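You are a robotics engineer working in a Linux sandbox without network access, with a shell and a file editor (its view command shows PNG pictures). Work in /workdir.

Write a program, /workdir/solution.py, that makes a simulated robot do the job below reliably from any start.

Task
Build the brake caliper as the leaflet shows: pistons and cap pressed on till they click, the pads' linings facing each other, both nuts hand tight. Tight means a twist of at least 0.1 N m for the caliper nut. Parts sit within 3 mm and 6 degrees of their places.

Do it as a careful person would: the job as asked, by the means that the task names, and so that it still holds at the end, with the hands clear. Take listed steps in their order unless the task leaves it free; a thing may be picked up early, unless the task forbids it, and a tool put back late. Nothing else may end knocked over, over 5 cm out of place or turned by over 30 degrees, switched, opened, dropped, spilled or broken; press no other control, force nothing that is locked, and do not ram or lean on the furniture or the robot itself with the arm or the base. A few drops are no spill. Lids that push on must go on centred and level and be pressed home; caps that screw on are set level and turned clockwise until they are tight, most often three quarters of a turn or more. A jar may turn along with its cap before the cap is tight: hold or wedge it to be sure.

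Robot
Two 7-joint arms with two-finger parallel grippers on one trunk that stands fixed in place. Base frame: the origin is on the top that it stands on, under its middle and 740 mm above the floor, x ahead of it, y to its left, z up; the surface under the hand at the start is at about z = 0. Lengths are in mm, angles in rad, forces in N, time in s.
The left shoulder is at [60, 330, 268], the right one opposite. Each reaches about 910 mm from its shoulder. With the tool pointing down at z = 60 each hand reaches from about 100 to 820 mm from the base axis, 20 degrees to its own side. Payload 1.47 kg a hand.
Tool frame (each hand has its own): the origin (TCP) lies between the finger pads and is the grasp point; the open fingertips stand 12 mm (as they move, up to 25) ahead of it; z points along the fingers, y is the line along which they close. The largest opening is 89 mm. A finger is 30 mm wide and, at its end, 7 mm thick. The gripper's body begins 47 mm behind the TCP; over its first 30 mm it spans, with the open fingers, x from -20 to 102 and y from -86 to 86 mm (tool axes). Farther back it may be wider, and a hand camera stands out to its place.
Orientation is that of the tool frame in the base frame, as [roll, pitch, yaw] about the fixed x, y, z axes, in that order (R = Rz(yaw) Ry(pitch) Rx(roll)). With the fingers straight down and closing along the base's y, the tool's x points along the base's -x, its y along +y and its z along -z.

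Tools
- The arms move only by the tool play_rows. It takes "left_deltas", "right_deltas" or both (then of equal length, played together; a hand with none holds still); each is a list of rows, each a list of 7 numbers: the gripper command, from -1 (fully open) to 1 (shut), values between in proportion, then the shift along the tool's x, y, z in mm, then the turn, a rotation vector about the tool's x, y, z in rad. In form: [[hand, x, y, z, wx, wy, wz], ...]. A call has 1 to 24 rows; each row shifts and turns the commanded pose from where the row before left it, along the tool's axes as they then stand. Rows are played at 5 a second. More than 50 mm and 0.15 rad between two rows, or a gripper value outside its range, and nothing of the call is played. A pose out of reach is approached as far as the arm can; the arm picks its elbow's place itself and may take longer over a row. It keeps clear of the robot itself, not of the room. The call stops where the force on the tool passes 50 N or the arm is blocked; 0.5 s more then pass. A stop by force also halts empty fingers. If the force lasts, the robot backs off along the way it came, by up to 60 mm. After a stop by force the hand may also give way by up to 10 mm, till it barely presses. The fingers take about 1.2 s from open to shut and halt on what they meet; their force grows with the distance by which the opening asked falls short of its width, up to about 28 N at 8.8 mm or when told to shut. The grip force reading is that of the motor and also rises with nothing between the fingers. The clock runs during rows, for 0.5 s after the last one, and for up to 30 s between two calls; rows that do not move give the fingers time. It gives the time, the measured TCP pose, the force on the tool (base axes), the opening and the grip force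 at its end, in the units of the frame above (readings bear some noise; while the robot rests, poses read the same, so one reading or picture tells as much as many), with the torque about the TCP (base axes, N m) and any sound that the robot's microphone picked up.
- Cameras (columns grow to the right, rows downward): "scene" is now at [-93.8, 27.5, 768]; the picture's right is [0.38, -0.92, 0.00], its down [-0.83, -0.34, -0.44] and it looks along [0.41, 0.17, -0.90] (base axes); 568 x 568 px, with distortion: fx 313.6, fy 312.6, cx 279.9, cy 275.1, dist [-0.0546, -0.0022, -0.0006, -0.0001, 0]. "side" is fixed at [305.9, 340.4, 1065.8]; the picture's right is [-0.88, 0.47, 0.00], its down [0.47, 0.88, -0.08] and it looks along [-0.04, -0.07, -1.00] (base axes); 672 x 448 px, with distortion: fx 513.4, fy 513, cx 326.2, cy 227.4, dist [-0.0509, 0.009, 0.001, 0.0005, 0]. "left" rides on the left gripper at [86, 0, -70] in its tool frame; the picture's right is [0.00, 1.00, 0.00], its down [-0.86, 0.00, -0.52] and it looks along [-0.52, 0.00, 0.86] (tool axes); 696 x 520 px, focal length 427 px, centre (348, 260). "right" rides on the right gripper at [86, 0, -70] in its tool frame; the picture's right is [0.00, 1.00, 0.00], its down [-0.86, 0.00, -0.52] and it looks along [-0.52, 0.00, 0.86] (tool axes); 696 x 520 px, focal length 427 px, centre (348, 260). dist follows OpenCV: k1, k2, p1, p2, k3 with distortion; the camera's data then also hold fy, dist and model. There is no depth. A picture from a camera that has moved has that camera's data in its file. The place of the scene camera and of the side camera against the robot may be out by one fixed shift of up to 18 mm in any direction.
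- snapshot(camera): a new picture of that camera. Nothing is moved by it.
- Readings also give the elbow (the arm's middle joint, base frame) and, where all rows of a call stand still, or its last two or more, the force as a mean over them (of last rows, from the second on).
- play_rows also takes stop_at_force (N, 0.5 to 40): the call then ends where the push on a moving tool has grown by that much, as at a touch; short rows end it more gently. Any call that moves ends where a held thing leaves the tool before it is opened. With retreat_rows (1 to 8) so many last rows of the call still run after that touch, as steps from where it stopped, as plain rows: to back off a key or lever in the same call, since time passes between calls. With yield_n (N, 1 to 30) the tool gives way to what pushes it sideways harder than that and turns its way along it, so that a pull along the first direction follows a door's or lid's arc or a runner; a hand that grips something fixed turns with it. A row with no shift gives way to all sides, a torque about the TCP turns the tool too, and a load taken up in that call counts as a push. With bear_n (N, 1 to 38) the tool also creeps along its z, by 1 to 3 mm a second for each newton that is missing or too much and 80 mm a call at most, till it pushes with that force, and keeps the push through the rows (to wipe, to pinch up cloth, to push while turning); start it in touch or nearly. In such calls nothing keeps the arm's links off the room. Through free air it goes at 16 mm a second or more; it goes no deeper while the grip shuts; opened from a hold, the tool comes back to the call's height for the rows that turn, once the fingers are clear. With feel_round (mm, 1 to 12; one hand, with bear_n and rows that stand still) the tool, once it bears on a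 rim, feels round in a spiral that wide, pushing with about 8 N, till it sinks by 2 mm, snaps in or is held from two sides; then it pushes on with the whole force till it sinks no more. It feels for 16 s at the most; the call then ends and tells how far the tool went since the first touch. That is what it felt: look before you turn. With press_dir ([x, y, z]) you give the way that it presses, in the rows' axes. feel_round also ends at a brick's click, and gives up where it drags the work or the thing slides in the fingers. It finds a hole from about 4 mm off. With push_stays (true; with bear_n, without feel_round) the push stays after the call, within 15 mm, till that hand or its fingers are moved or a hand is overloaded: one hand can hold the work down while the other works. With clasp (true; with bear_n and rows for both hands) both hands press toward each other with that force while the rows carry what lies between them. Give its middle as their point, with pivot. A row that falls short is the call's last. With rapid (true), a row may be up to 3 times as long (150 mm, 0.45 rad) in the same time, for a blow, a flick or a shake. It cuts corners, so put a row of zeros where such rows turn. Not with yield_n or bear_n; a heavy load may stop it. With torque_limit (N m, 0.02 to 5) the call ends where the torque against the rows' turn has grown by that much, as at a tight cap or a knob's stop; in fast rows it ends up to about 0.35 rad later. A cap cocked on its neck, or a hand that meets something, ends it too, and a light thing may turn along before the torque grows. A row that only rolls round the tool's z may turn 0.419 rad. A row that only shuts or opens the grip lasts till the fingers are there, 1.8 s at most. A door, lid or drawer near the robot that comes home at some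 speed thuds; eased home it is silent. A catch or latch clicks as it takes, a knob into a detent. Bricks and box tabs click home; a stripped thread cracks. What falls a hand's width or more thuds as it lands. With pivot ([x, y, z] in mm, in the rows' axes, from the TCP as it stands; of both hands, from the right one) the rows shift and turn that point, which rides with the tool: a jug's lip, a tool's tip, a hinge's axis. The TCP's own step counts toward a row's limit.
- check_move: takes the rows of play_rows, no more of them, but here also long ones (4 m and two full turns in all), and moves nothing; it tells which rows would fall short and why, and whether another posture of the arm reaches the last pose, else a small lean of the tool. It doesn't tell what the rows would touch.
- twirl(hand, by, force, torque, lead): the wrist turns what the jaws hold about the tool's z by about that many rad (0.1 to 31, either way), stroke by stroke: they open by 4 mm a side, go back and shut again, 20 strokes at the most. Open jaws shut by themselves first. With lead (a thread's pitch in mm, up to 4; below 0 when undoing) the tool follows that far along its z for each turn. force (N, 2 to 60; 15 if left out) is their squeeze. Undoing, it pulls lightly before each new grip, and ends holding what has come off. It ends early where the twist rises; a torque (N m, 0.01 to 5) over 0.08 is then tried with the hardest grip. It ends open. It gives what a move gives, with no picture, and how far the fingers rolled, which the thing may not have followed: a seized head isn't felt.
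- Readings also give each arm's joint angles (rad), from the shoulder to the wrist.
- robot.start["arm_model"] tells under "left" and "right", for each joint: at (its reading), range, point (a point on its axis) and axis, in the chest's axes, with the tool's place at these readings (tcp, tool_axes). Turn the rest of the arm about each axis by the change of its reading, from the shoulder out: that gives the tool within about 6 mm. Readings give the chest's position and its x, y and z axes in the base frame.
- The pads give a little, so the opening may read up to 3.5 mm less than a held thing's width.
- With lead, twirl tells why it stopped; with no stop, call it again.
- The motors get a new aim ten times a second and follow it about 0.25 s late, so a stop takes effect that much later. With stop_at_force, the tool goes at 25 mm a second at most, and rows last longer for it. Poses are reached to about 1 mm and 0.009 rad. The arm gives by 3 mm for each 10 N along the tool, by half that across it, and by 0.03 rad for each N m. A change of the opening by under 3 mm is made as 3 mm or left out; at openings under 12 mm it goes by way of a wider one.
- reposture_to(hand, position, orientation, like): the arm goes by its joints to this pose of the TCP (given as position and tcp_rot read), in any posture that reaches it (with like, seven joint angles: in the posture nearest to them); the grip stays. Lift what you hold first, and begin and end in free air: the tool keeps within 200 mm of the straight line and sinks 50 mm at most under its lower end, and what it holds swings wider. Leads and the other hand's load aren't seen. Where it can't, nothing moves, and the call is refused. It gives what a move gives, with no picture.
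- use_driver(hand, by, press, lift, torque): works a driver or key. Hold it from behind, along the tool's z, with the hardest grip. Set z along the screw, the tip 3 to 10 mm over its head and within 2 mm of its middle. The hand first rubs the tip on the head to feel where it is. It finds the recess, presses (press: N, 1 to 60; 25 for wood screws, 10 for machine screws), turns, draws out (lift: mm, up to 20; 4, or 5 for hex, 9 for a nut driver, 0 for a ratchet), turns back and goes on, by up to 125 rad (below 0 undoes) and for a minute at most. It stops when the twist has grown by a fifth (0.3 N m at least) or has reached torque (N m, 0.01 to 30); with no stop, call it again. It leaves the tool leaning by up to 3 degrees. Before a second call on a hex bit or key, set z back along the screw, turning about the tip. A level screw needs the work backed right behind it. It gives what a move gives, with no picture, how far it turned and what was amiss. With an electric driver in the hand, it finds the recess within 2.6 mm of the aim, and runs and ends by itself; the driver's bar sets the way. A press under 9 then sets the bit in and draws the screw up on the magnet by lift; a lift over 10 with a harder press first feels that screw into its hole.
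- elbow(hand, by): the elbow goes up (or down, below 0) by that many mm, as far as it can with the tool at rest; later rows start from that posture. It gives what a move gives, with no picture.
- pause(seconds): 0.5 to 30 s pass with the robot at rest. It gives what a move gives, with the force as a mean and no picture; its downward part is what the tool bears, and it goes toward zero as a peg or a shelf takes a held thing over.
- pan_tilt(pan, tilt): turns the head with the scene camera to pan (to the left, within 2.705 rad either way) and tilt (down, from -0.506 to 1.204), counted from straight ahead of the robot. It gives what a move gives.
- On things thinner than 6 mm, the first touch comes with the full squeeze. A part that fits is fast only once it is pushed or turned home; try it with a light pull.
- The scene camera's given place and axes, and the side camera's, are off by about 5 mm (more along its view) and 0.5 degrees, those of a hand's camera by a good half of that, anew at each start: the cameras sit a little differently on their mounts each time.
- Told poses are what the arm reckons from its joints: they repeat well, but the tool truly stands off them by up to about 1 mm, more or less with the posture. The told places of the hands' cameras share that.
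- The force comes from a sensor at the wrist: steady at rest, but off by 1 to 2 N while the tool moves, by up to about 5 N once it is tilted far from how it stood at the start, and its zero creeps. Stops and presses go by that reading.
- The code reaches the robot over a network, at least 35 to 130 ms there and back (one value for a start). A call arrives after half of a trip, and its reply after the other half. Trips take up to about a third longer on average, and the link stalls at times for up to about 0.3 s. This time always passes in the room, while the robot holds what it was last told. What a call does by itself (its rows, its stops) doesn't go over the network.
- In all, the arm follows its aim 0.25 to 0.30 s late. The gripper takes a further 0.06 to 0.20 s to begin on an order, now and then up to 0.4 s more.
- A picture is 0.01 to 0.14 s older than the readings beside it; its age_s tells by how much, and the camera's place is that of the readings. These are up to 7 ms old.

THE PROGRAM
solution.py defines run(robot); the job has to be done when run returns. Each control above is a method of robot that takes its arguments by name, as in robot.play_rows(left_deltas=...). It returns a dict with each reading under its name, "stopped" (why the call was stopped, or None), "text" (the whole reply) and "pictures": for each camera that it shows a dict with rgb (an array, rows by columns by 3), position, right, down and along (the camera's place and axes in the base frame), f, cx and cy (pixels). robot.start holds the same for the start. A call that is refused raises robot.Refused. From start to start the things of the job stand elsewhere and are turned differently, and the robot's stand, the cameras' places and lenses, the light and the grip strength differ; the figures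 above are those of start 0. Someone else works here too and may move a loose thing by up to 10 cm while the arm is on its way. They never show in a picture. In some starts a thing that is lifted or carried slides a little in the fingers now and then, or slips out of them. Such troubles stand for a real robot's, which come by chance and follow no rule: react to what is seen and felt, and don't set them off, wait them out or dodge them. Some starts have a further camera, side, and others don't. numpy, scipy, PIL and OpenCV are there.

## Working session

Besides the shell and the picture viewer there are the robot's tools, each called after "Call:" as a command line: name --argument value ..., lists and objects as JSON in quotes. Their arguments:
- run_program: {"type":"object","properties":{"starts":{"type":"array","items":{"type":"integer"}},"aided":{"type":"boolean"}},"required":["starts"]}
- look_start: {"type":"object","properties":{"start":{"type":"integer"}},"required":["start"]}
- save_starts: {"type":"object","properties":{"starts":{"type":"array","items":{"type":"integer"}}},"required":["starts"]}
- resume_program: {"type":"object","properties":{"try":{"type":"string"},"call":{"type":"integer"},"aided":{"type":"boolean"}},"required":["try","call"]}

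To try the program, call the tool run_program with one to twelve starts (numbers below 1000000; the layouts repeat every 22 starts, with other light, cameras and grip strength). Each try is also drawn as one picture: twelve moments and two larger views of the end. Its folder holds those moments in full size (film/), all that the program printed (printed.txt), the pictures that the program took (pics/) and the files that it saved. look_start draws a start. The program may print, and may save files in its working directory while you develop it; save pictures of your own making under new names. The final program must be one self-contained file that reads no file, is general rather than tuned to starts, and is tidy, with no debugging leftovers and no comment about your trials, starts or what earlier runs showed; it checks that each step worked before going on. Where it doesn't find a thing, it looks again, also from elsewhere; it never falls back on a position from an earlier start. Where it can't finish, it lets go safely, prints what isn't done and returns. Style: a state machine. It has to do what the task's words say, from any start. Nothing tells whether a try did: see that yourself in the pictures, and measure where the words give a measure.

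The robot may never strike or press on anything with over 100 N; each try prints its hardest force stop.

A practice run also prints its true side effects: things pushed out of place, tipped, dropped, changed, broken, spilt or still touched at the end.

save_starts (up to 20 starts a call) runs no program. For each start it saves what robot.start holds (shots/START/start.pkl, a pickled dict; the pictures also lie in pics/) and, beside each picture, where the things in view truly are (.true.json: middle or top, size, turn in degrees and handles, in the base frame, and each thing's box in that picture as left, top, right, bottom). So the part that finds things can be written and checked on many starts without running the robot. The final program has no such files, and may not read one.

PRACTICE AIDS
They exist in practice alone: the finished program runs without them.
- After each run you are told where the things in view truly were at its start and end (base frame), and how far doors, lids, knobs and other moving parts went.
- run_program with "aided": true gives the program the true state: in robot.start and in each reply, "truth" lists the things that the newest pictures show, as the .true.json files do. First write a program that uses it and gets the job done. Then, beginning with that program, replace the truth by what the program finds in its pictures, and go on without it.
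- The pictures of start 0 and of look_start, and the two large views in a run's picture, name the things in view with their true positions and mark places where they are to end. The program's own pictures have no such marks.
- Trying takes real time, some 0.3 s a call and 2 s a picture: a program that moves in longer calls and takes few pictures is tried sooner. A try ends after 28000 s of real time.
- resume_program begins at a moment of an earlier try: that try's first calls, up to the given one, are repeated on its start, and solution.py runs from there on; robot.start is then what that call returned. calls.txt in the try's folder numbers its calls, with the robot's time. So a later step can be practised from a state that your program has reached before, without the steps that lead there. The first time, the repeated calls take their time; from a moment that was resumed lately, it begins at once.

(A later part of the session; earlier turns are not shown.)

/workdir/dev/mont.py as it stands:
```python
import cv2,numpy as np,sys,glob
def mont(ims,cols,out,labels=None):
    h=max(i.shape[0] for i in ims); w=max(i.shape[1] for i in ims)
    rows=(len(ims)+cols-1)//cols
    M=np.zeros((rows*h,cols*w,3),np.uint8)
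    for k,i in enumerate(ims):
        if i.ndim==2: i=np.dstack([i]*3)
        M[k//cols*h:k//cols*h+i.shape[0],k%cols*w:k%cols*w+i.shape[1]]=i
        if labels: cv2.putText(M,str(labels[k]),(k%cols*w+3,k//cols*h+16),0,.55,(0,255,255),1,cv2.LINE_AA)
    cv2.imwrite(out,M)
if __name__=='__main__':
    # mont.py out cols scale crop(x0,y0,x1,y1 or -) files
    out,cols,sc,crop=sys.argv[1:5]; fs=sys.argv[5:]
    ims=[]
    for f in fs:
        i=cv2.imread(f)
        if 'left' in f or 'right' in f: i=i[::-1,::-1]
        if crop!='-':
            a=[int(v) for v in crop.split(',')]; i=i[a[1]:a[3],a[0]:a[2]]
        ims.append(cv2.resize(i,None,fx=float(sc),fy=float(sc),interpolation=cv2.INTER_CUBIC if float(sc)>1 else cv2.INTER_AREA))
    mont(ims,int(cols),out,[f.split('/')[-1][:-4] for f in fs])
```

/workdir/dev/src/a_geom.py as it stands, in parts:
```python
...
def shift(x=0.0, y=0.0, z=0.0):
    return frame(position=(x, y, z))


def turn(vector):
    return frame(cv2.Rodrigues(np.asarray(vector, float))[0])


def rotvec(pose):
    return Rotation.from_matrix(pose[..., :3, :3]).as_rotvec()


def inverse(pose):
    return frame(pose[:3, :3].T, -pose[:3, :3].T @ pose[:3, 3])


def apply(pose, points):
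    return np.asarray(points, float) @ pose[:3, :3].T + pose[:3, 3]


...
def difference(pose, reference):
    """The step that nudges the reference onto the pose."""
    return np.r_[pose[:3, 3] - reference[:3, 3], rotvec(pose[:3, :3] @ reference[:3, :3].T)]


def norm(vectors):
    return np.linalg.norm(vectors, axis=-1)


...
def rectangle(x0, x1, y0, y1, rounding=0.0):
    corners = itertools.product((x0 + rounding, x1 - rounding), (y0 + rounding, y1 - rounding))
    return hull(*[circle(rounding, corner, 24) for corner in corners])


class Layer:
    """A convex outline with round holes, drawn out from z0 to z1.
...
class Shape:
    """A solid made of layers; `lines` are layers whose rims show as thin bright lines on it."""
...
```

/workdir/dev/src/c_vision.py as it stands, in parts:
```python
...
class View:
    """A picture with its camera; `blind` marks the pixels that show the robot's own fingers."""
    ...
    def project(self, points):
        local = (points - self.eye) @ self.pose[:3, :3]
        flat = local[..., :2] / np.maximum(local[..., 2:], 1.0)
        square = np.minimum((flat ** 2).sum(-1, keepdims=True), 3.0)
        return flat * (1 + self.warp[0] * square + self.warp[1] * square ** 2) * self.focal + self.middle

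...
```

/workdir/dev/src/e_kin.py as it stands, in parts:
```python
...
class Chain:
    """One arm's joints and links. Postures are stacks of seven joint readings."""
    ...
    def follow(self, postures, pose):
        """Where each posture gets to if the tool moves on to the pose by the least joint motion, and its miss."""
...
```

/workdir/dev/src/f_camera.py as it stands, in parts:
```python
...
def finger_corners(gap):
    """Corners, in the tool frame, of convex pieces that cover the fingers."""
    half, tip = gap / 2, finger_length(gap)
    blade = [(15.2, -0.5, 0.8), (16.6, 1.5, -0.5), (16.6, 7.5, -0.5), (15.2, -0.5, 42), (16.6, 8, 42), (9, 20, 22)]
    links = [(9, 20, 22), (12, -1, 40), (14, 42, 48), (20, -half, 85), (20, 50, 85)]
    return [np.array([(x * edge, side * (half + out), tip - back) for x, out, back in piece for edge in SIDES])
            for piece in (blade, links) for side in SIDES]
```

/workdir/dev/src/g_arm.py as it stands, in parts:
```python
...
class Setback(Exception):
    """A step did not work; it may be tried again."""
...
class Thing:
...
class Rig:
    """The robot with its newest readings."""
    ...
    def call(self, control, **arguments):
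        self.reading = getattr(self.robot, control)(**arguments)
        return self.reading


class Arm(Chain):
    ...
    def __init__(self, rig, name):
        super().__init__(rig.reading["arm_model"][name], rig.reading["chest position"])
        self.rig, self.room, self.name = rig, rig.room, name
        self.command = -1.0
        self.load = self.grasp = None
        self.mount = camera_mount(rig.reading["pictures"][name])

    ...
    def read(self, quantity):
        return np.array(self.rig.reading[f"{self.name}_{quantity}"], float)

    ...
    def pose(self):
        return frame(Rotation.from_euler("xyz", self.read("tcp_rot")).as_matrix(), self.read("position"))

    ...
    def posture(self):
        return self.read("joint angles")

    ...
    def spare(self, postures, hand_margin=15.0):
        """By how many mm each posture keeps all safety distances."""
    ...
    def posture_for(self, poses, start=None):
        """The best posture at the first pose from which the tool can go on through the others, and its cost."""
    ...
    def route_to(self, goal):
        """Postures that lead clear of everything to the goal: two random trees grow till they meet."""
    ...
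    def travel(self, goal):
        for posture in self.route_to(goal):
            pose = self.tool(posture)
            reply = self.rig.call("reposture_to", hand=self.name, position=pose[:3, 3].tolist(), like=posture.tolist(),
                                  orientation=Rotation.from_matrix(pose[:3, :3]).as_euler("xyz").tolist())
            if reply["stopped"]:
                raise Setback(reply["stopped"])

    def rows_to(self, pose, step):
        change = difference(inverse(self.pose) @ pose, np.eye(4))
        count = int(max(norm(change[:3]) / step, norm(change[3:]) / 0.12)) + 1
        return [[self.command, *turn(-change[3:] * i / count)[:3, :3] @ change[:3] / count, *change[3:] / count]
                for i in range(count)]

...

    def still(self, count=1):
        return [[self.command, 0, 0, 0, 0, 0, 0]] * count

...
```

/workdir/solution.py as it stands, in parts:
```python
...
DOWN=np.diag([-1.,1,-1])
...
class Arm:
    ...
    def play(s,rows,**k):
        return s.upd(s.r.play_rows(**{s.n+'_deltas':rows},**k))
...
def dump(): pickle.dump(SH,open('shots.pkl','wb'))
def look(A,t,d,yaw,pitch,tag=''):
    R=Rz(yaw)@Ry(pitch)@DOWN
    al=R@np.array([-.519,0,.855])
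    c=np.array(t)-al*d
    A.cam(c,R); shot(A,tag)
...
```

```bash
cd /workdir && cat > dev/build.sh <<'EOF'
#!/bin/bash
# build.sh [extra files...] : solution.py = src + extras
cd /workdir; cat dev/src/*.py "$@" > solution.py; python3 -c "import ast;ast.parse(open('solution.py').read())"; wc -l solution.py
EOF
chmod +x dev/build.sh
cat > dev/dbg.py <<'EOF'


# ---- development hooks
import pickle, time
_LOG = open('log.txt', 'w'); _RIG = []; _SHOTS = []
def log(*a):
    with np.printoptions(precision=2, suppress=True, linewidth=220):
        print(f"{_RIG[-1].reading['time_s']:.0f}" if _RIG else '', *[round(float(v), 2) if isinstance(v, (float, np.floating)) else v for v in a], file=_LOG, flush=True)
def P(pose): return np.r_[pose[:3, 3], np.degrees(rotvec(pose))]
def DP(a, b): return difference(a, b) * [1, 1, 1, 57.3, 57.3, 57.3]
_init = Rig.__init__
def _rig_init(self, robot):
    _init(self, robot); _RIG.append(self)
Rig.__init__ = _rig_init
_CALLS = open('trace.txt', 'w'); _call = Rig.call
def _rig_call(self, control, **k):
    r = _call(self, control, **k)
    h = k.get('hand') or ('left' if 'left_deltas' in k else 'right')
    o = {a: b for a, b in k.items() if 'deltas' not in a and a not in ('like', 'orientation', 'hand', 'position')}
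    print(r['time_s'], control, h, o, r[h + '_position'], 'F', r[h + '_force'], 'M', r[h + '_moment'], 'gap', r[h + '_finger_gap'], r[h + '_grip_force'], r['stopped'] or '',
          {a: b for a, b in r.items() if not a.startswith(('left', 'right', 'chest', 'head')) and a not in ('text', 'pictures', 'truth', 'time_s', 'stopped')} or '', file=_CALLS, flush=True)
    return r
Rig.call = _rig_call
_look = Arm.look
def _arm_look(self):
    v = _look(self); v.number = len(_SHOTS); _SHOTS.append(1)
    with open('views.pkl', 'ab') as f:
        pickle.dump(dict(png=cv2.imencode('.png', v.rgb)[1], f=v.focal[0], cx=v.middle[0] + .5, cy=v.middle[1] + .5, pose=v.pose, tool=self.pose, gap=self.gap, arm=self.name, t=self.rig.reading['time_s'],
                         things=[(getattr(getattr(t, 'kind', None), 'name', '?'), t.pose, t is self.load) for t in self.room.things], grasp=self.grasp), f)
    log('  view', v.number, self.name)
    return v
Arm.look = _arm_look
EOF
cat >> dev/common.py <<'EOF'
def load_views(run):
    run=glob.glob(f'/workdir/runs/{int(run):03d}_*')[0]; out=[]
    with open(run+'/views.pkl','rb') as f:
        while True:
            try: out.append(pickle.load(f))
            except EOFError: return out
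def mkview(d):
    v=View(dict(d,rgb=cv2.imdecode(d['png'],1)),d['pose']); v.d=d
    for finger in finger_corners(d['gap']): cv2.fillConvexPoly(v.blind,cv2.convexHull(v.project(apply(d['tool'],finger)).round().astype(np.int32)),1)
    return v
def show(run,ids,cols=3,scale=.6,crop=None,gamma=1,out='/workdir/v/a.png'):
    V=load_views(run); ims=[]
    for i in ids:
        im=cv2.imdecode(V[i]['png'],1)[::-1,::-1,::-1]
        if crop: im=im[crop[1]:crop[3],crop[0]:crop[2]]
        im=(255*(im/255.)**gamma).astype(np.uint8)
        ims.append(cv2.resize(im,None,fx=scale,fy=scale,interpolation=cv2.INTER_AREA if scale<1 else cv2.INTER_CUBIC))
    mont(ims,cols,out,list(ids))
EOF
cat > /tmp/e.py <<'EOF'
def run(robot):
    rig=Rig(robot); L,R=rig.arms
    rig.room.things+=[Thing(Shape([Layer(rectangle(-210,210,-96,96),0,265)],20),shift(500,330)@turn(-Z*PI/2)),Thing(BODY_SHAPE,shift(264,190)),Thing(Shape([Layer(rectangle(-115,115,-90,90),0,55)],20),shift(225,430)@turn(-Z*PI/2))]
    def go(a,poses,pref=None):
        q,c=a.posture_for(poses,pref)
        if q is None: log('none'); return False
        t=time.time(); n=len(a.route_to(q))
        try: a.travel(q)
        except robot.Refused as e: log('REFUSED',e); return False
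        log(a.name,n,'want',q,'off',a.posture-q,'err',DP(a.pose,poses[0]),time.time()-t); return True
    def cam(y): return shift(180,y,300)@turn(Y*.26)@DOWN@shift(-86,0,70)
    for a,y in ((R,-60),(R,-300),(L,420),(L,180)):
        go(a,[cam(y)]); a.look()
    log(rig.reading['text'])
    for p,lean,yaw,pref in (((175,510),-15,210,[-.85,0,0,2.7,0,1,0]),((175,447),-30,180,[0.51,-0.47,-1.09,2.87,-0.69,1.16,0.07]),((175,350),-30,180,[0,0,0,2.8,0,1,0]),((175,447),0,270,[0.17,-0.22,-0.82,2.81,2.81,-0.5,-1.91]),((175,350),-15,225,[1.32,-0.89,-1.38,2.88,2.28,-0.93,-1.53]),((175,350),-30,195,[0.71,0.57,-1.09,2.58,-2.62,-0.92,2.5])):
        T=shift(*p,70)@turn(Z*np.radians(yaw))@turn(Y*np.radians(lean))@DOWN@shift(z=-15); H=shift(z=50)@T
        if not go(L,[H,T],np.array(pref)): continue
        for tgt in (T,T,shift(x=.3)@T,H):
            rows=L.rows_to(tgt,15); pred=L.follow(L.posture,tgt)[0][0]
            c=robot.check_move(left_deltas=np.array(rows).tolist())['text']
            if 'every' not in c: log(c); break
            r=L.play(rows); log('   drift',L.posture-pred,'err',DP(L.pose,tgt),L.spare(L.posture),r['stopped'],L.read('force'))
EOF
dev/build.sh dev/dbg.py /tmp/e.py
```

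```text
799 solution.py
```

Call:
run_program --starts '[0]' --aided true

```text
start 0: the program ran to its end; ended at 90 s after 80 calls; force stops 0; side effects: none; picture: runs/007_start0/film.png
truly, at the start (base frame, mm): caliper body middle [264.0, 190.0, 60.0], turned 180.0 degrees; brake pad middle [276.0, 474.0, 23.0], turned -95.0 degrees; brake pad middle [267.0, 364.0, 23.0], turned 85.0 degrees; outer caliper half middle [206.0, 65.0, 30.0], turned 12.0 degrees; brake piston middle [182.0, 502.0, 20.0], turned -95.0 degrees; caliper nut middle [168.0, -97.0, 15.0], turned 120.0 degrees; brake piston middle [177.0, 439.0, 20.0], turned -95.0 degrees; caliper nut middle [139.0, -24.0, 8.0], turned 58.0 degrees; bleed nipple cap middle [222.0, -85.0, 16.0], turned 9.0 degrees; orange t-shirt middle [467.0, -48.0, 44.0], its own corners (two of the hem, then the upper outer ends) [[373.0, -56.0, 4.0], [477.0, -29.0, 2.0], [386.0, -177.0, 12.0], [398.0, 12.0, 1.0]], the middle of its top edge [577.0, -80.0, 5.0], 12% lying open; caliper parts board middle [242.0, -28.0, 9.0], turned -107.0 degrees; brake caliper leaflet middle [503.0, 331.0, 133.0], turned -95.0 degrees
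truly, at the end (base frame, mm): caliper body middle [264.0, 190.0, 60.0], turned 180.0 degrees; pad pin middle [172.0, 382.0, 32.0], turned -95.0 degrees; brake pad middle [276.0, 474.0, 23.0], turned -95.0 degrees; pad pin middle [169.0, 342.0, 32.0], turned -95.0 degrees; brake pad middle [267.0, 364.0, 23.0], turned 85.0 degrees; outer caliper half middle [206.0, 65.0, 30.0], turned 12.0 degrees; brake piston middle [182.0, 502.0, 20.0], turned -95.0 degrees; caliper nut middle [168.0, -97.0, 15.0], turned 120.0 degrees; brake piston middle [177.0, 439.0, 20.0], turned -95.0 degrees; caliper nut middle [139.0, -24.0, 8.0], turned 58.0 degrees; bleed nipple cap middle [222.0, -85.0, 16.0], turned 9.0 degrees; brake pad board middle [226.0, 423.0, 12.0], turned -95.0 degrees; brake caliper leaflet middle [503.0, 331.0, 133.0], turned -95.0 degrees; caliper parts board middle [242.0, -28.0, 9.0], turned -107.0 degrees; orange t-shirt middle [467.0, -48.0, 44.0], its own corners (two of the hem, then the upper outer ends) [[373.0, -56.0, 4.0], [477.0, -29.0, 2.0], [386.0, -177.0, 12.0], [398.0, 12.0, 1.0]], the middle of its top edge [577.0, -80.0, 5.0], 12% lying open
```

```bash
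cd /workdir && cat runs/007*/log.txt
```

```text
3 right 1 want [ 0.89 -0.33 -0.04  2.41  0.19  1.24 -2.37] off [-0.01 -0.    0.01  0.    0.   -0.   -0.  ] err [-0.51 -0.1  -0.44  0.03 -0.   -0.1 ] 1.59
3   view 0 right
6 right 2 want [ 0.18 -0.79 -0.05  2.71  0.    1.48 -2.99] off [ 0.01  0.   -0.    0.   -0.01 -0.    0.01] err [ 0.09 -0.2  -0.24 -0.2   0.   -0.04] 2.17
6   view 1 right
10 left 2 want [-0.99 -0.86  0.53  2.67  0.23  1.47  2.43] off [ 0.    0.   -0.    0.   -0.   -0.    0.01] err [ 0.29  0.5  -0.34  0.14  0.    0.05] 2.46
10   view 2 left
12 left 1 want [-0.64 -1.09  0.88  2.55  0.7   1.76  2.95] off [ 0. -0. -0.  0.  0.  0.  0.] err [-0.31 -0.2   0.06  0.03 -0.11  0.03] 0.96
12   view 3 left
12 time_s: 11.8
left_position: [244.8, 179.8, 210.3]
left_tcp_rot: [3.141, -0.258, -3.141]
left_force: [-0.1, 0.1, -0.2]
left_moment: [-0.02, -0.01, 0.0]
left_finger_gap: 88.8
left_grip_force: 0.0
left_joint angles: [-0.635, -1.094, 0.874, 2.546, 0.703, 1.765, 2.95]
left_elbow: [-112.6, 152.0, 433.0]
right_position: [245.3, -300.2, 209.9]
right_tcp_rot: [-3.138, -0.262, 3.14]
right_force: [0.1, -0.2, -0.4]
right_moment: [0.03, 0.02, -0.01]
right_finger_gap: 88.8
right_grip_force: 0.2
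right_joint angles: [0.187, -0.789, -0.054, 2.707, -0.002, 1.484, -2.986]
right_elbow: [-107.8, -365.1, 512.0]
chest position: [0.0, 0.0, 267.9]
chest axes: [[1.0, 0.0, 0.0], [0.0, 1.0, 0.0], [0.0, 0.0, 1.0]]
head pan, tilt: [0.393, 1.114]
19 left 2 want [-0.88 -0.58 -0.02  2.81 -0.12  1.15 -0.31] off [ 0.01 -0.   -0.01  0.   -0.   -0.    0.01] err [-0.36 -0.24  0.11  0.05 -0.16  0.2 ] 4.13
20    drift [ 0.01  0.01 -0.   -0.   -0.   -0.    0.  ] err [ 0.04  0.06 -0.79 -0.18  0.24 -0.31] [-5.96] None [-0.3  0.  -0.1]
21    drift [-0.   -0.01 -0.    0.    0.   -0.    0.  ] err [ 0.14 -0.34  0.41  0.12 -0.25  0.2 ] [-4.45] None [-0.6  0.4  0. ]
22    drift [ 0.    0.01  0.   -0.   -0.    0.   -0.  ] err [ 0.74  0.16  0.51 -0.12  0.27 -0.33] [-5.] None [-0.2  0.1  0. ]
24    drift [ 0.   -0.01 -0.    0.   -0.   -0.    0.  ] err [-0.66  0.16  0.31  0.28 -0.09  0.26] [38.05] None [-0.5  0.5 -0.1]
27 left 2 want [ 0.45 -0.81 -0.87  2.77 -0.62  1.6   0.11] off [-0.02  0.01  0.02  0.    0.01 -0.01 -0.01] err [ 0.4   0.    0.31  0.08 -0.03 -0.05] 2.05
28    drift [-0. -0.  0.  0.  0.  0.  0.] err [-0.1   0.    0.31  0.08  0.02 -0.05] [-6.14] None [-0.1  0.5 -0.1]
29    drift [-0.  0. -0.  0. -0. -0.  0.] err [-0.5  -0.1  -0.79  0.08  0.02 -0.05] [-7.38] None [-0.4  0.7 -0.2]
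30    drift [-0. -0.  0.  0. -0. -0.  0.] err [ 0.4   0.5   0.31  0.08 -0.09 -0.05] [-6.28] None [-0.2  0.4 -0.3]
32    drift [-0.01  0.01  0.01  0.    0.   -0.01 -0.01] err [ 0.1   0.    0.41  0.08 -0.09 -0.05] [38.05] None [-0.5  0.6 -0.8]
34 left 2 want [-0.18 -0.66  0.1   2.88  0.    1.44 -0.12] off [ 0.01  0.01 -0.01 -0.   -0.   -0.    0.01] err [ 0.   -0.1   0.11 -0.08  0.19  0.05] 2.06
36    drift [ 0. -0. -0. -0. -0. -0.  0.] err [ 0.3   0.    0.11 -0.03 -0.09  0.13] [-6.13] None [ 0.   0.4 -0.4]
37    drift [-0.   -0.01 -0.    0.    0.   -0.    0.  ] err [ 0.1  -0.1   0.21 -0.03 -0.21  0.13] [-6.06] None [ 0.   0.1 -0.5]
38    drift [ 0.   -0.01  0.    0.    0.   -0.   -0.  ] err [-0.1  -0.1   0.21  0.02 -0.21 -0.41] [-6.11] None [-0.5  0.4 -0.3]
39    drift [ 0.    0.01  0.   -0.   -0.   -0.    0.01] err [ 0.9  -0.1  -0.39  0.23  0.2   0.15] [35.14] None [-0.3  0.4 -0.7]
50 left 6 want [ 0.17 -0.57 -0.66  2.75  2.71 -0.91 -1.71] off [ 0.03 -0.01 -0.02  0.   -0.02 -0.01  0.03] err [ 0.3   0.4   0.4   0.11 -0.03  0.18] 9.63
51    drift [ 0.01 -0.01 -0.    0.   -0.01 -0.    0.01] err [-0.8  -0.4  -0.3  -0.   -0.09 -0.22] [-4.7] None [-0.5 -0.1  0.1]
52    drift [ 0. -0. -0.  0. -0.  0. -0.] err [ 0.1   0.1  -0.1  -0.   -0.09 -0.22] [-4.68] None [-0.5  0.   0.3]
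53    drift [ 0.01  0.01 -0.01 -0.01  0.01  0.   -0.  ] err [ 0.5   0.2   0.   -0.23  0.32  0.3 ] [-4.87] None [-0.5  0.   0.3]
55    drift [-0.   -0.01  0.    0.   -0.   -0.    0.01] err [-0.5   0.    0.6   0.12 -0.32  0.3 ] [25.97] None [-0.2 -0.1  0.2]
56 left 1 want [ 0.87 -0.64 -0.94  2.74  2.78 -1.02 -2.06] off [ 0.02 -0.02 -0.01  0.   -0.02 -0.01  0.03] err [ 0.05  0.05  0.01 -0.15  0.03  0.  ] 1.6
58    drift [ 0.02 -0.01 -0.01 -0.   -0.01 -0.    0.01] err [ 0.05 -0.25 -0.09 -0.11  0.07 -0.07] [-5.17] None [-0.2 -0.3  0.2]
59    drift [ 0.01  0.   -0.01 -0.    0.    0.   -0.  ] err [ 0.15 -0.35  0.11 -0.11  0.07 -0.07] [-5.2] None [-0.3 -0.2  0.1]
60    drift [-0.01  0.    0.02  0.01 -0.    0.    0.01] err [-0.55  0.75  0.11  0.58 -0.3  -0.08] [-5.12] None [-0.5 -0.5 -0.2]
61    drift [ 0.02 -0.02 -0.01  0.   -0.01 -0.01  0.03] err [ 0.45  0.25  0.01 -0.15  0.03  0.4 ] [0.28] None [-0.6  0.5  0.1]
84 left 9 want [ 0.52 -0.86 -0.76  2.86 -0.36  1.53  0.49] off [-0.05  0.03  0.04  0.    0.03 -0.02 -0.04] err [-0.14  0.26 -0.59 -0.27 -0.05  0.29] 20.27
86    drift [-0.01  0.01  0.02  0.    0.01 -0.01 -0.01] err [-0.14  0.16  0.21  0.47 -0.09 -0.46] [-5.92] None [-0.6  0.5 -0.4]
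87    drift [ 0.01  0.01 -0.01 -0.    0.01 -0.   -0.  ] err [ 1.26 -0.34  0.21 -0.22  0.14  0.  ] [-6.66] None [-0.5  0.3  0.1]
88    drift [-0.  0. -0. -0.  0.  0. -0.] err [-0.54  0.16  0.01 -0.22  0.14  0.  ] [-6.56] None [-0.4  0.1  0.3]
90    drift [-0.   -0.01  0.    0.   -0.    0.    0.01] err [-0.44 -0.04  0.81 -0.01 -0.28  0.06] [32.64] None [-0.6  0.3  0. ]
```

```bash
cd /workdir && python3 -c "
import sys; sys.path.insert(0,'dev')
from common import *
show(7,[2,3,0,1],2,1.0)"
cat > /tmp/e.py <<'EOF'
def run(robot):
    rig=Rig(robot); L,R=rig.arms
    a=R; T=shift(260,0,200)@turn(Z*.5)@DOWN
    a.travel(a.posture_for([T])[0]); aim=T
    def mv(d,n=1,hold=0,**k):
        nonlocal aim
        q=a.posture
        aim=shift(*d)@aim; r=a.play([[-1,*aim[:3,:3].T@d/n,0,0,0]]*n+a.still(hold),**k)
        log(d,n,k,DP(a.pose,aim),((a.posture-a.follow(a.posture,aim)[0][0])*1000).round(1),np.sign(a.posture-q).astype(int))
    log(DP(a.pose,aim))
    for i in range(2): rig.call('pause',seconds=1); log('pause',DP(a.pose,aim))
    mv((0,0,-30),2)
    for i in range(2): rig.call('pause',seconds=1); log('pause',DP(a.pose,aim))
    mv((0,0,0),3)
    for i in range(3): mv((0,0,-3))
    for i in range(4): mv((.3,0,0))
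    for i in range(4): mv((-.3,0,0))
    for i in range(2): mv((0,.5,0))
    for i in range(2): mv((0,-.5,0))
    mv((0,0,30),2)
    for i in range(3): mv((0,0,-6),6,stop_at_force=5)
    mv((0,0,30),2)
    mv((0,0,-10),20)
    mv((0.5,0,-3),3);mv((-0.5,0,-3),3);mv((0,.5,-3),3);mv((0,-.5,-3),3)
EOF
dev/build.sh dev/dbg.py /tmp/e.py
```

```text
801 solution.py
```

View /workdir/v/a.png

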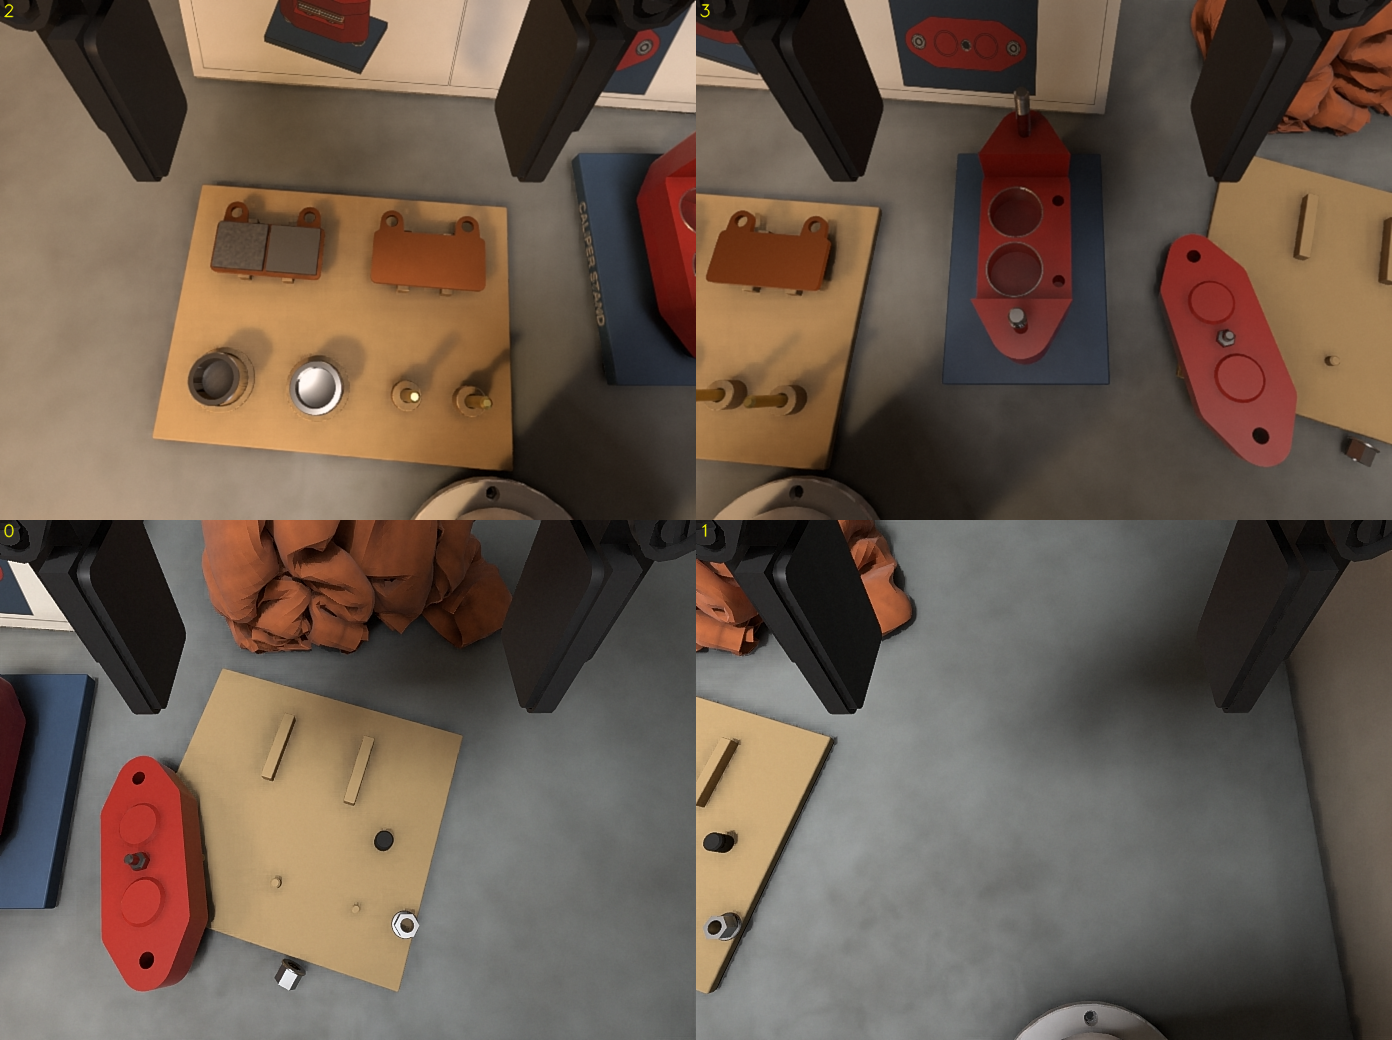

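Call:
run_program --starts '[0]' --aided true

```text
start 0: the program ran to its end; ended at 40 s after 32 calls; force stops 0; side effects: none; picture: runs/008_start0/film.png
truly, at the start (base frame, mm): caliper body middle [264.0, 190.0, 60.0], turned 180.0 degrees; brake pad middle [276.0, 474.0, 23.0], turned -95.0 degrees; brake pad middle [267.0, 364.0, 23.0], turned 85.0 degrees; outer caliper half middle [206.0, 65.0, 30.0], turned 12.0 degrees; brake piston middle [182.0, 502.0, 20.0], turned -95.0 degrees; caliper nut middle [168.0, -97.0, 15.0], turned 120.0 degrees; brake piston middle [177.0, 439.0, 20.0], turned -95.0 degrees; caliper nut middle [139.0, -24.0, 8.0], turned 58.0 degrees; bleed nipple cap middle [222.0, -85.0, 16.0], turned 9.0 degrees; orange t-shirt middle [467.0, -48.0, 44.0], its own corners (two of the hem, then the upper outer ends) [[373.0, -56.0, 4.0], [477.0, -29.0, 2.0], [386.0, -177.0, 12.0], [398.0, 12.0, 1.0]], the middle of its top edge [577.0, -80.0, 5.0], 12% lying open; caliper parts board middle [242.0, -28.0, 9.0], turned -107.0 degrees; brake caliper leaflet middle [503.0, 331.0, 133.0], turned -95.0 degrees
truly, at the end (base frame, mm): caliper body middle [264.0, 190.0, 60.0], turned 180.0 degrees; brake pad middle [276.0, 474.0, 23.0], turned -95.0 degrees; brake pad middle [267.0, 364.0, 23.0], turned 85.0 degrees; outer caliper half middle [206.0, 65.0, 30.0], turned 12.0 degrees; brake piston middle [182.0, 502.0, 20.0], turned -95.0 degrees; caliper nut middle [168.0, -97.0, 15.0], turned 120.0 degrees; brake piston middle [177.0, 439.0, 20.0], turned -95.0 degrees; caliper nut middle [139.0, -24.0, 8.0], turned 58.0 degrees; bleed nipple cap middle [222.0, -85.0, 16.0], turned 9.0 degrees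; caliper parts board middle [242.0, -28.0, 9.0], turned -107.0 degrees; orange t-shirt middle [467.0, -48.0, 44.0], its own corners (two of the hem, then the upper outer ends) [[373.0, -56.0, 4.0], [477.0, -29.0, 2.0], [386.0, -177.0, 12.0], [398.0, 12.0, 1.0]], the middle of its top edge [577.0, -80.0, 5.0], 12% lying open; brake caliper leaflet middle [503.0, 331.0, 133.0], turned -95.0 degrees
```

```bash
cd /workdir && cat runs/008*/log.txt | tr -s ' '
```

```text
2 [-0.4 -0.5 0.1 0.22 -0.21 -0.02]
4 pause [ 0.1 -0.4 0.3 0.16 -0.11 -0.14]
5 pause [ 0.1 -0.4 0.3 0.16 -0.11 -0.14]
6 (0, 0, -30) 2 {} [ 0.2 -0.1 -0.3 0.11 -0.01 -0.14] [-0.3 -0.8 -0.2 3. 1.3 -4.5 1.7] [-1 1 1 1 -1 -1 1]
8 pause [ 0.2 -0.1 0. 0.16 -0.11 -0.14]
10 pause [ 0.2 -0.1 0. 0.16 -0.11 -0.14]
11 (0, 0, 0) 3 {} [ 0.2 -0.1 0. 0.16 -0.11 -0.14] [-0.3 -0.8 -0.2 3. 1.3 -4.5 1.7] [0 0 0 0 0 0 0]
12 (0, 0, -3) 1 {} [ 0.2 -0.1 -0.1 0.11 -0.01 -0.14] [-0.6 -0.7 -0.3 3.2 -0.1 -5.9 1.1] [ 0 1 0 1 -1 -1 0]
12 (0, 0, -3) 1 {} [ 0.1 -0.1 -0.3 0.16 -0.11 -0.14] [-0.6 -0.7 -0.6 4.6 0.5 -5.3 0.5] [ 0 1 0 1 0 -1 0]
13 (0, 0, -3) 1 {} [ 0.5 -0. -0.4 0.16 -0.11 -0.14] [ 0.1 -0.7 0.3 3. 1. -5.7 2.1] [ 0 1 1 1 0 -1 1]
14 (0.3, 0, 0) 1 {} [ 0.1 -0. -0.2 0.16 -0.11 -0.14] [-0.5 -2.3 -0.4 3.5 1.4 -5.6 2.4] [ 0 -1 -1 0 0 0 0]
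15 (0.3, 0, 0) 1 {} [-0.2 -0. -0.3 0.16 -0.11 -0.14] [-0.2 -2.9 -0.1 4. 1.6 -5.6 2.9] [0 0 0 0 0 0 0]
16 (0.3, 0, 0) 1 {} [ 0.1 0.3 -0.2 0.16 -0.11 -0.14] [ 0. -0.4 0.4 2.5 -0.1 -5.6 1.4] [ 0 1 0 -1 -1 0 -1]
16 (0.3, 0, 0) 1 {} [-0.2 0.4 -0.1 0.16 -0.11 -0.14] [ 0.3 -0.9 0.7 3.1 0.1 -5.6 1.9] [0 0 0 0 0 0 0]
17 (-0.3, 0, 0) 1 {} [ 0.1 0.4 -0.1 0.16 -0.11 -0.14] [ 0. -0.4 0.4 2.5 -0.1 -5.6 1.4] [0 0 0 0 0 0 0]
18 (-0.3, 0, 0) 1 {} [-0.4 -0.1 -0.2 0.16 -0.11 -0.14] [ 0.7 -2.8 1. 4. 1.4 -5.6 3.1] [ 0 -1 1 1 1 0 1]
19 (-0.3, 0, 0) 1 {} [ 0. -0.1 -0.2 0.16 -0.11 -0.14] [-0.5 -1.3 -0.4 3.5 1.4 -5.6 2.4] [ 0 1 -1 0 0 0 0]
20 (-0.3, 0, 0) 1 {} [ 0.3 -0.1 -0.2 0.16 -0.11 -0.14] [-0.8 -0.8 -0.8 3. 1.2 -5.7 1.9] [0 0 0 0 0 0 0]
21 (0, 0.5, 0) 1 {} [ 0.3 -0.6 -0.2 0.16 -0.11 -0.14] [-1. -2.2 -1.2 4.4 1.4 -5.6 1. ] [0 0 0 0 0 0 0]
21 (0, 0.5, 0) 1 {} [-0.2 -0.1 -0.1 0.16 -0.11 -0.14] [ 0.5 -1.7 0.5 3.8 1.7 -5.6 2.2] [ 1 1 1 -1 0 0 1]
22 (0, -0.5, 0) 1 {} [-0.1 0.3 -0.1 0.16 -0.11 -0.14] [ 0.7 -0.2 1. 2.4 1.5 -5.6 3. ] [0 0 0 0 0 0 0]
23 (0, -0.5, 0) 1 {} [ 0.2 -0.2 -0.1 0.16 -0.11 -0.14] [-0.8 -0.8 -0.8 3. 1.2 -5.7 1.9] [-1 -1 -1 1 0 0 -1]
24 (0, 0, 30) 2 {} [-0.3 -0.3 0.5 0.26 -0.05 -0.14] [-0.4 -4.7 -0.3 5.6 1.1 -4.9 2. ] [ 0 -1 -1 -1 1 1 -1]
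26 (0, 0, -6) 6 {'stop_at_force': 5} [-0.1 0.2 0.4 0.16 -0.11 -0.14] [-0.4 -3. -0.2 2. -0.1 -4.1 1.2] [ 0 1 1 1 -1 -1 0]
28 (0, 0, -6) 6 {'stop_at_force': 5} [ 0.4 0.5 -0.4 0.16 -0.11 -0.14] [ 0.1 0.2 0.6 2.7 0.6 -6.1 2.4] [ 0 1 1 1 0 -1 1]
30 (0, 0, -6) 6 {'stop_at_force': 5} [-0.1 -0.4 -0.1 0.16 -0.11 -0.14] [-0.1 -2. -0. 4.8 0.7 -6.1 1.3] [ 0 1 0 1 -1 -1 0]
31 (0, 0, 30) 2 {} [-0.3 -0.5 -0.2 0.16 -0.11 -0.14] [ 0.6 -5.3 0.5 6.7 1.6 -5.3 1.7] [ 0 -1 -1 -1 1 1 -1]
35 (0, 0, -10) 20 {} [-0.4 -0.3 -0.1 0.16 -0.11 -0.14] [ 0.2 -4. 0.4 6.2 0.7 -4.2 2.4] [ 0 1 1 1 -1 -1 1]
36 (0.5, 0, -3) 3 {} [-0.5 -0.1 -0.4 0.16 -0.11 -0.14] [ 0.5 -4. 0.7 6.6 1.5 -5.7 2.8] [ 0 1 0 1 0 -1 0]
38 (-0.5, 0, -3) 3 {} [-0.2 -0.2 -0.3 0.11 -0.01 -0.14] [-0.1 -2.2 -0.2 3.5 1.5 -4.4 1.5] [ 0 1 0 1 0 -1 0]
39 (0, 0.5, -3) 3 {} [ 0. -0.5 -0.6 0.11 -0.01 -0.14] [ 0.1 -1.9 0.6 5.6 -0. -5.8 2.4] [ 0 1 1 1 -1 -1 1]
40 (0, -0.5, -3) 3 {} [ 0.1 0.4 0.3 0.16 -0.11 -0.14] [ 0.2 -1.8 0.7 2.1 0.3 -3.5 2.7] [ 0 1 0 1 0 -1 0]
```

```bash
cd /workdir
python3 - <<'EOF'
p='/workdir/dev/src/g_arm.py'; s=open(p).read()
s=s.replace('''        self.command = -1.0
''','''        self.aim, self.command = self.pose, -1.0
''')
s=s.replace('''            if reply["stopped"]:
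                raise Setback(reply["stopped"])

    def rows_to''','''            self.aim = self.pose if reply["stopped"] else pose
            if reply["stopped"]:
                raise Setback(reply["stopped"])

    def rows_to''')
s=s.replace("inverse(self.pose) @ pose, np.eye(4))","inverse(self.aim) @ pose, np.eye(4))")
s=s.replace('''    def still(self''','''    def move(self, pose, step=25.0, rest=0, **options):
        """Moves the tool straight to the pose and tells whether it was stopped on the way."""
        stopped = self.play(self.rows_to(pose, step) + self.still(rest), **options)["stopped"]
        off = norm(difference(self.pose, pose) * [1, 1, 1, 100, 100, 100])
        self.aim = self.pose if stopped or off > 2 else pose
        return bool(stopped)

    def still(self''')
open(p,'w').write(s)
EOF
cat > /tmp/e.py <<'EOF'
def run(robot):
    rig=Rig(robot); L,R=rig.arms
    rig.room.things+=[Thing(Shape([Layer(rectangle(130,700,-700,700),0,150),Layer(rectangle(400,700,-200,700),0,255)],100),np.eye(4))]
    def cam(y): return shift(200,y,335)@turn(Y*.26)@DOWN@shift(-86,0,70)
    T={}
    for a,y in ((R,-320),(L,400),(R,-80),(L,160)):
        q,c=a.posture_for([cam(y)]); log(a.name,q,c,len(a.route_to(q)))
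        a.travel(q); rig.call('pause',seconds=.5); a.look()
        for t in robot.pause(seconds=.5)['truth']: T[t['name'],tuple(t['centre'])]=t
    R.travel(np.array([0,-.6,0,2.2,0,1.54,R.posture[6]])); L.travel(np.array([-2,-.3,0,2.1,0,1.34,L.posture[6]]))
    rig.call('pan_tilt',pan=.15,tilt=1.1)
    c=robot.snapshot(camera='scene')['pictures']['scene']
    for t in robot.pause(seconds=.5)['truth']: T[t['name'],tuple(t['centre'])]=t
    pickle.dump((list(T.values()),{k:c[k] for k in c}),open('truth.pkl','wb'))
EOF
dev/build.sh dev/dbg.py /tmp/e.py
```

```text
799 solution.py
```

Call:
run_program --starts '[4]' --aided true

```text
start 4: the program ran to its end; ended at 31 s after 27 calls; force stops 0; side effects: none; picture: runs/009_start4/film.png
truly, at the start (base frame, mm): caliper body middle [166.0, -104.0, 60.0], turned 55.0 degrees; brake pad middle [271.0, 190.0, 23.0], turned -90.0 degrees; brake pad middle [271.0, 80.0, 23.0], turned 90.0 degrees; outer caliper half middle [261.0, -404.0, 28.0], turned -90.0 degrees; brake piston middle [175.0, 210.0, 20.0], turned -90.0 degrees; caliper nut middle [309.0, -237.0, 10.0], turned 37.0 degrees; brake piston middle [175.0, 147.0, 20.0], turned -90.0 degrees; caliper nut middle [182.0, -431.0, 8.0], turned 177.0 degrees; bleed nipple cap middle [323.0, -352.0, 7.0], turned -42.0 degrees; brake caliper leaflet middle [497.0, -18.0, 133.0], turned -80.0 degrees; orange t-shirt middle [467.0, -348.0, 44.0], its own corners (two of the hem, then the upper outer ends) [[373.0, -356.0, 4.0], [477.0, -329.0, 2.0], [386.0, -477.0, 12.0], [398.0, -288.0, 1.0]], the middle of its top edge [577.0, -380.0, 5.0], 12% lying open; brake pad board middle [225.0, 135.0, 12.0], turned -90.0 degrees; caliper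 parts board middle [215.0, -320.0, 9.0], turned -87.0 degrees
truly, at the end (base frame, mm): caliper body middle [166.0, -104.0, 60.0], turned 55.0 degrees; pad pin middle [175.0, 90.0, 32.0], turned -90.0 degrees; brake pad middle [271.0, 190.0, 23.0], turned -90.0 degrees; pad pin middle [175.0, 50.0, 32.0], turned -90.0 degrees; brake pad middle [271.0, 80.0, 23.0], turned 90.0 degrees; outer caliper half middle [261.0, -404.0, 28.0], turned -90.0 degrees; brake piston middle [175.0, 210.0, 20.0], turned -90.0 degrees; caliper nut middle [309.0, -237.0, 10.0], turned 37.0 degrees; brake piston middle [175.0, 147.0, 20.0], turned -90.0 degrees; caliper nut middle [182.0, -431.0, 8.0], turned 177.0 degrees; bleed nipple cap middle [323.0, -352.0, 7.0], turned -42.0 degrees; orange t-shirt middle [467.0, -348.0, 44.0], its own corners (two of the hem, then the upper outer ends) [[373.0, -356.0, 4.0], [477.0, -329.0, 2.0], [386.0, -477.0, 12.0], [398.0, -288.0, 1.0]], the middle of its top edge [577.0, -380.0, 5.0], 12% lying open; caliper parts board middle [215.0, -320.0, 9.0], turned -87.0 degrees; brake caliper leaflet middle [497.0, -18.0, 133.0], turned -80.0 degrees
```

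```bash
cd /workdir; cat runs/009*/log.txt | tr -s ' '; python3 -c "
import sys; sys.path.insert(0,'dev')
from common import *
T,c=pickle.load(open(glob.glob('runs/009*/truth.pkl')[0],'rb')); print(len(T),c.keys())
V=load_views(9)
mont([cv2.resize(cv2.imdecode(V[i]['png'],1)[::-1,::-1,::-1],None,fx=.65,fy=.65,interpolation=cv2.INTER_AREA) for i in (1,3,2,0)]+[c['rgb'][60:398,60:512,::-1]],3,'v/a.png')"
```

```text
0 right [ 0.23 -0.74 -0.15 2.57 -0.07 1.56 -3. ] 1.94 3
5 view 0 right
5 left [ 0.83 -1.04 -0.75 2.51 -0.52 1.78 -2.72] 0.87 1
9 view 1 left
9 right [ 0.53 -0.37 0.2 2.33 0.24 1.38 -2.5 ] 0.64 1
13 view 2 right
13 left [ 1.2 -0.63 -0.51 2.46 -0.11 1.43 -2.32] 0.68 1
17 view 3 left
15 dict_keys(['position', 'right', 'down', 'along', 'f', 'cx', 'cy', 'fy', 'dist', 'model', 'age_s', 'rgb'])
```

View /workdir/v/a.png

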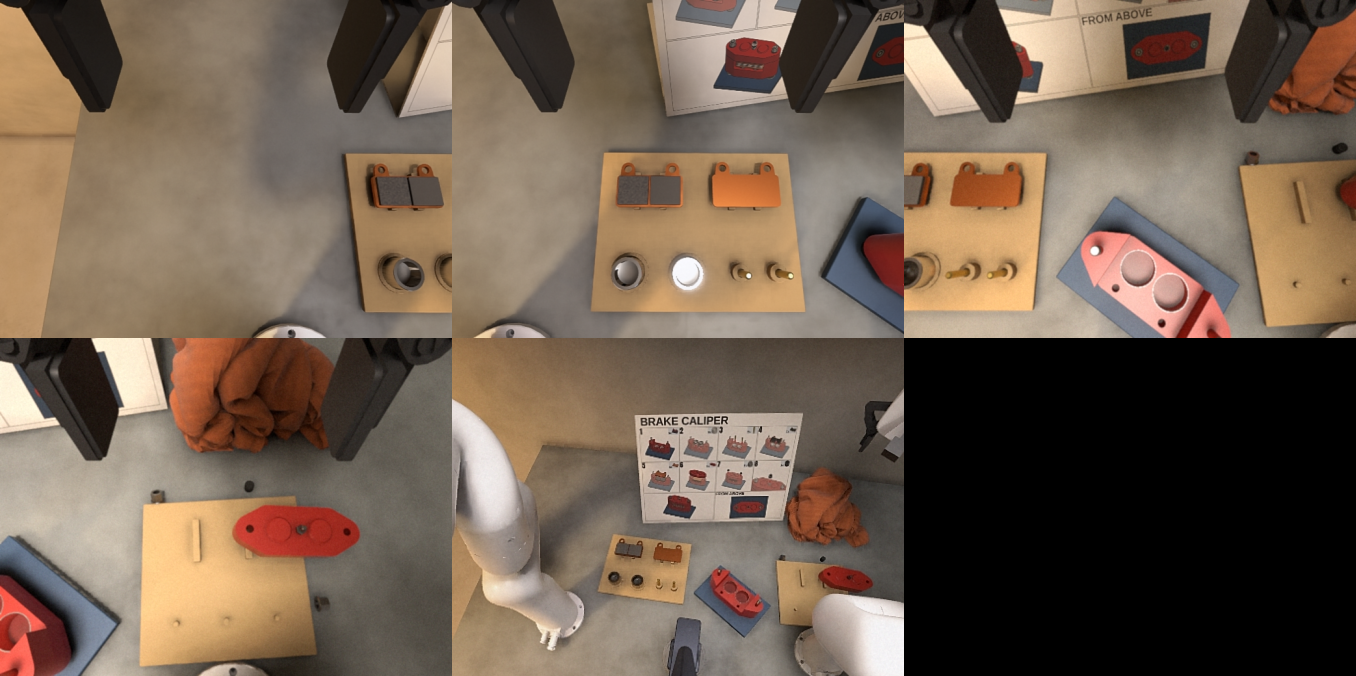

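```bash
cd /workdir && sed -i 's/shift(200,y,335)@turn(Y\*.26)/shift(215,y,335)@turn(Y*.36)/' /tmp/e.py && cp /tmp/e.py dev/exp_survey.py && dev/build.sh dev/dbg.py /tmp/e.py
```

```text
799 solution.py
```

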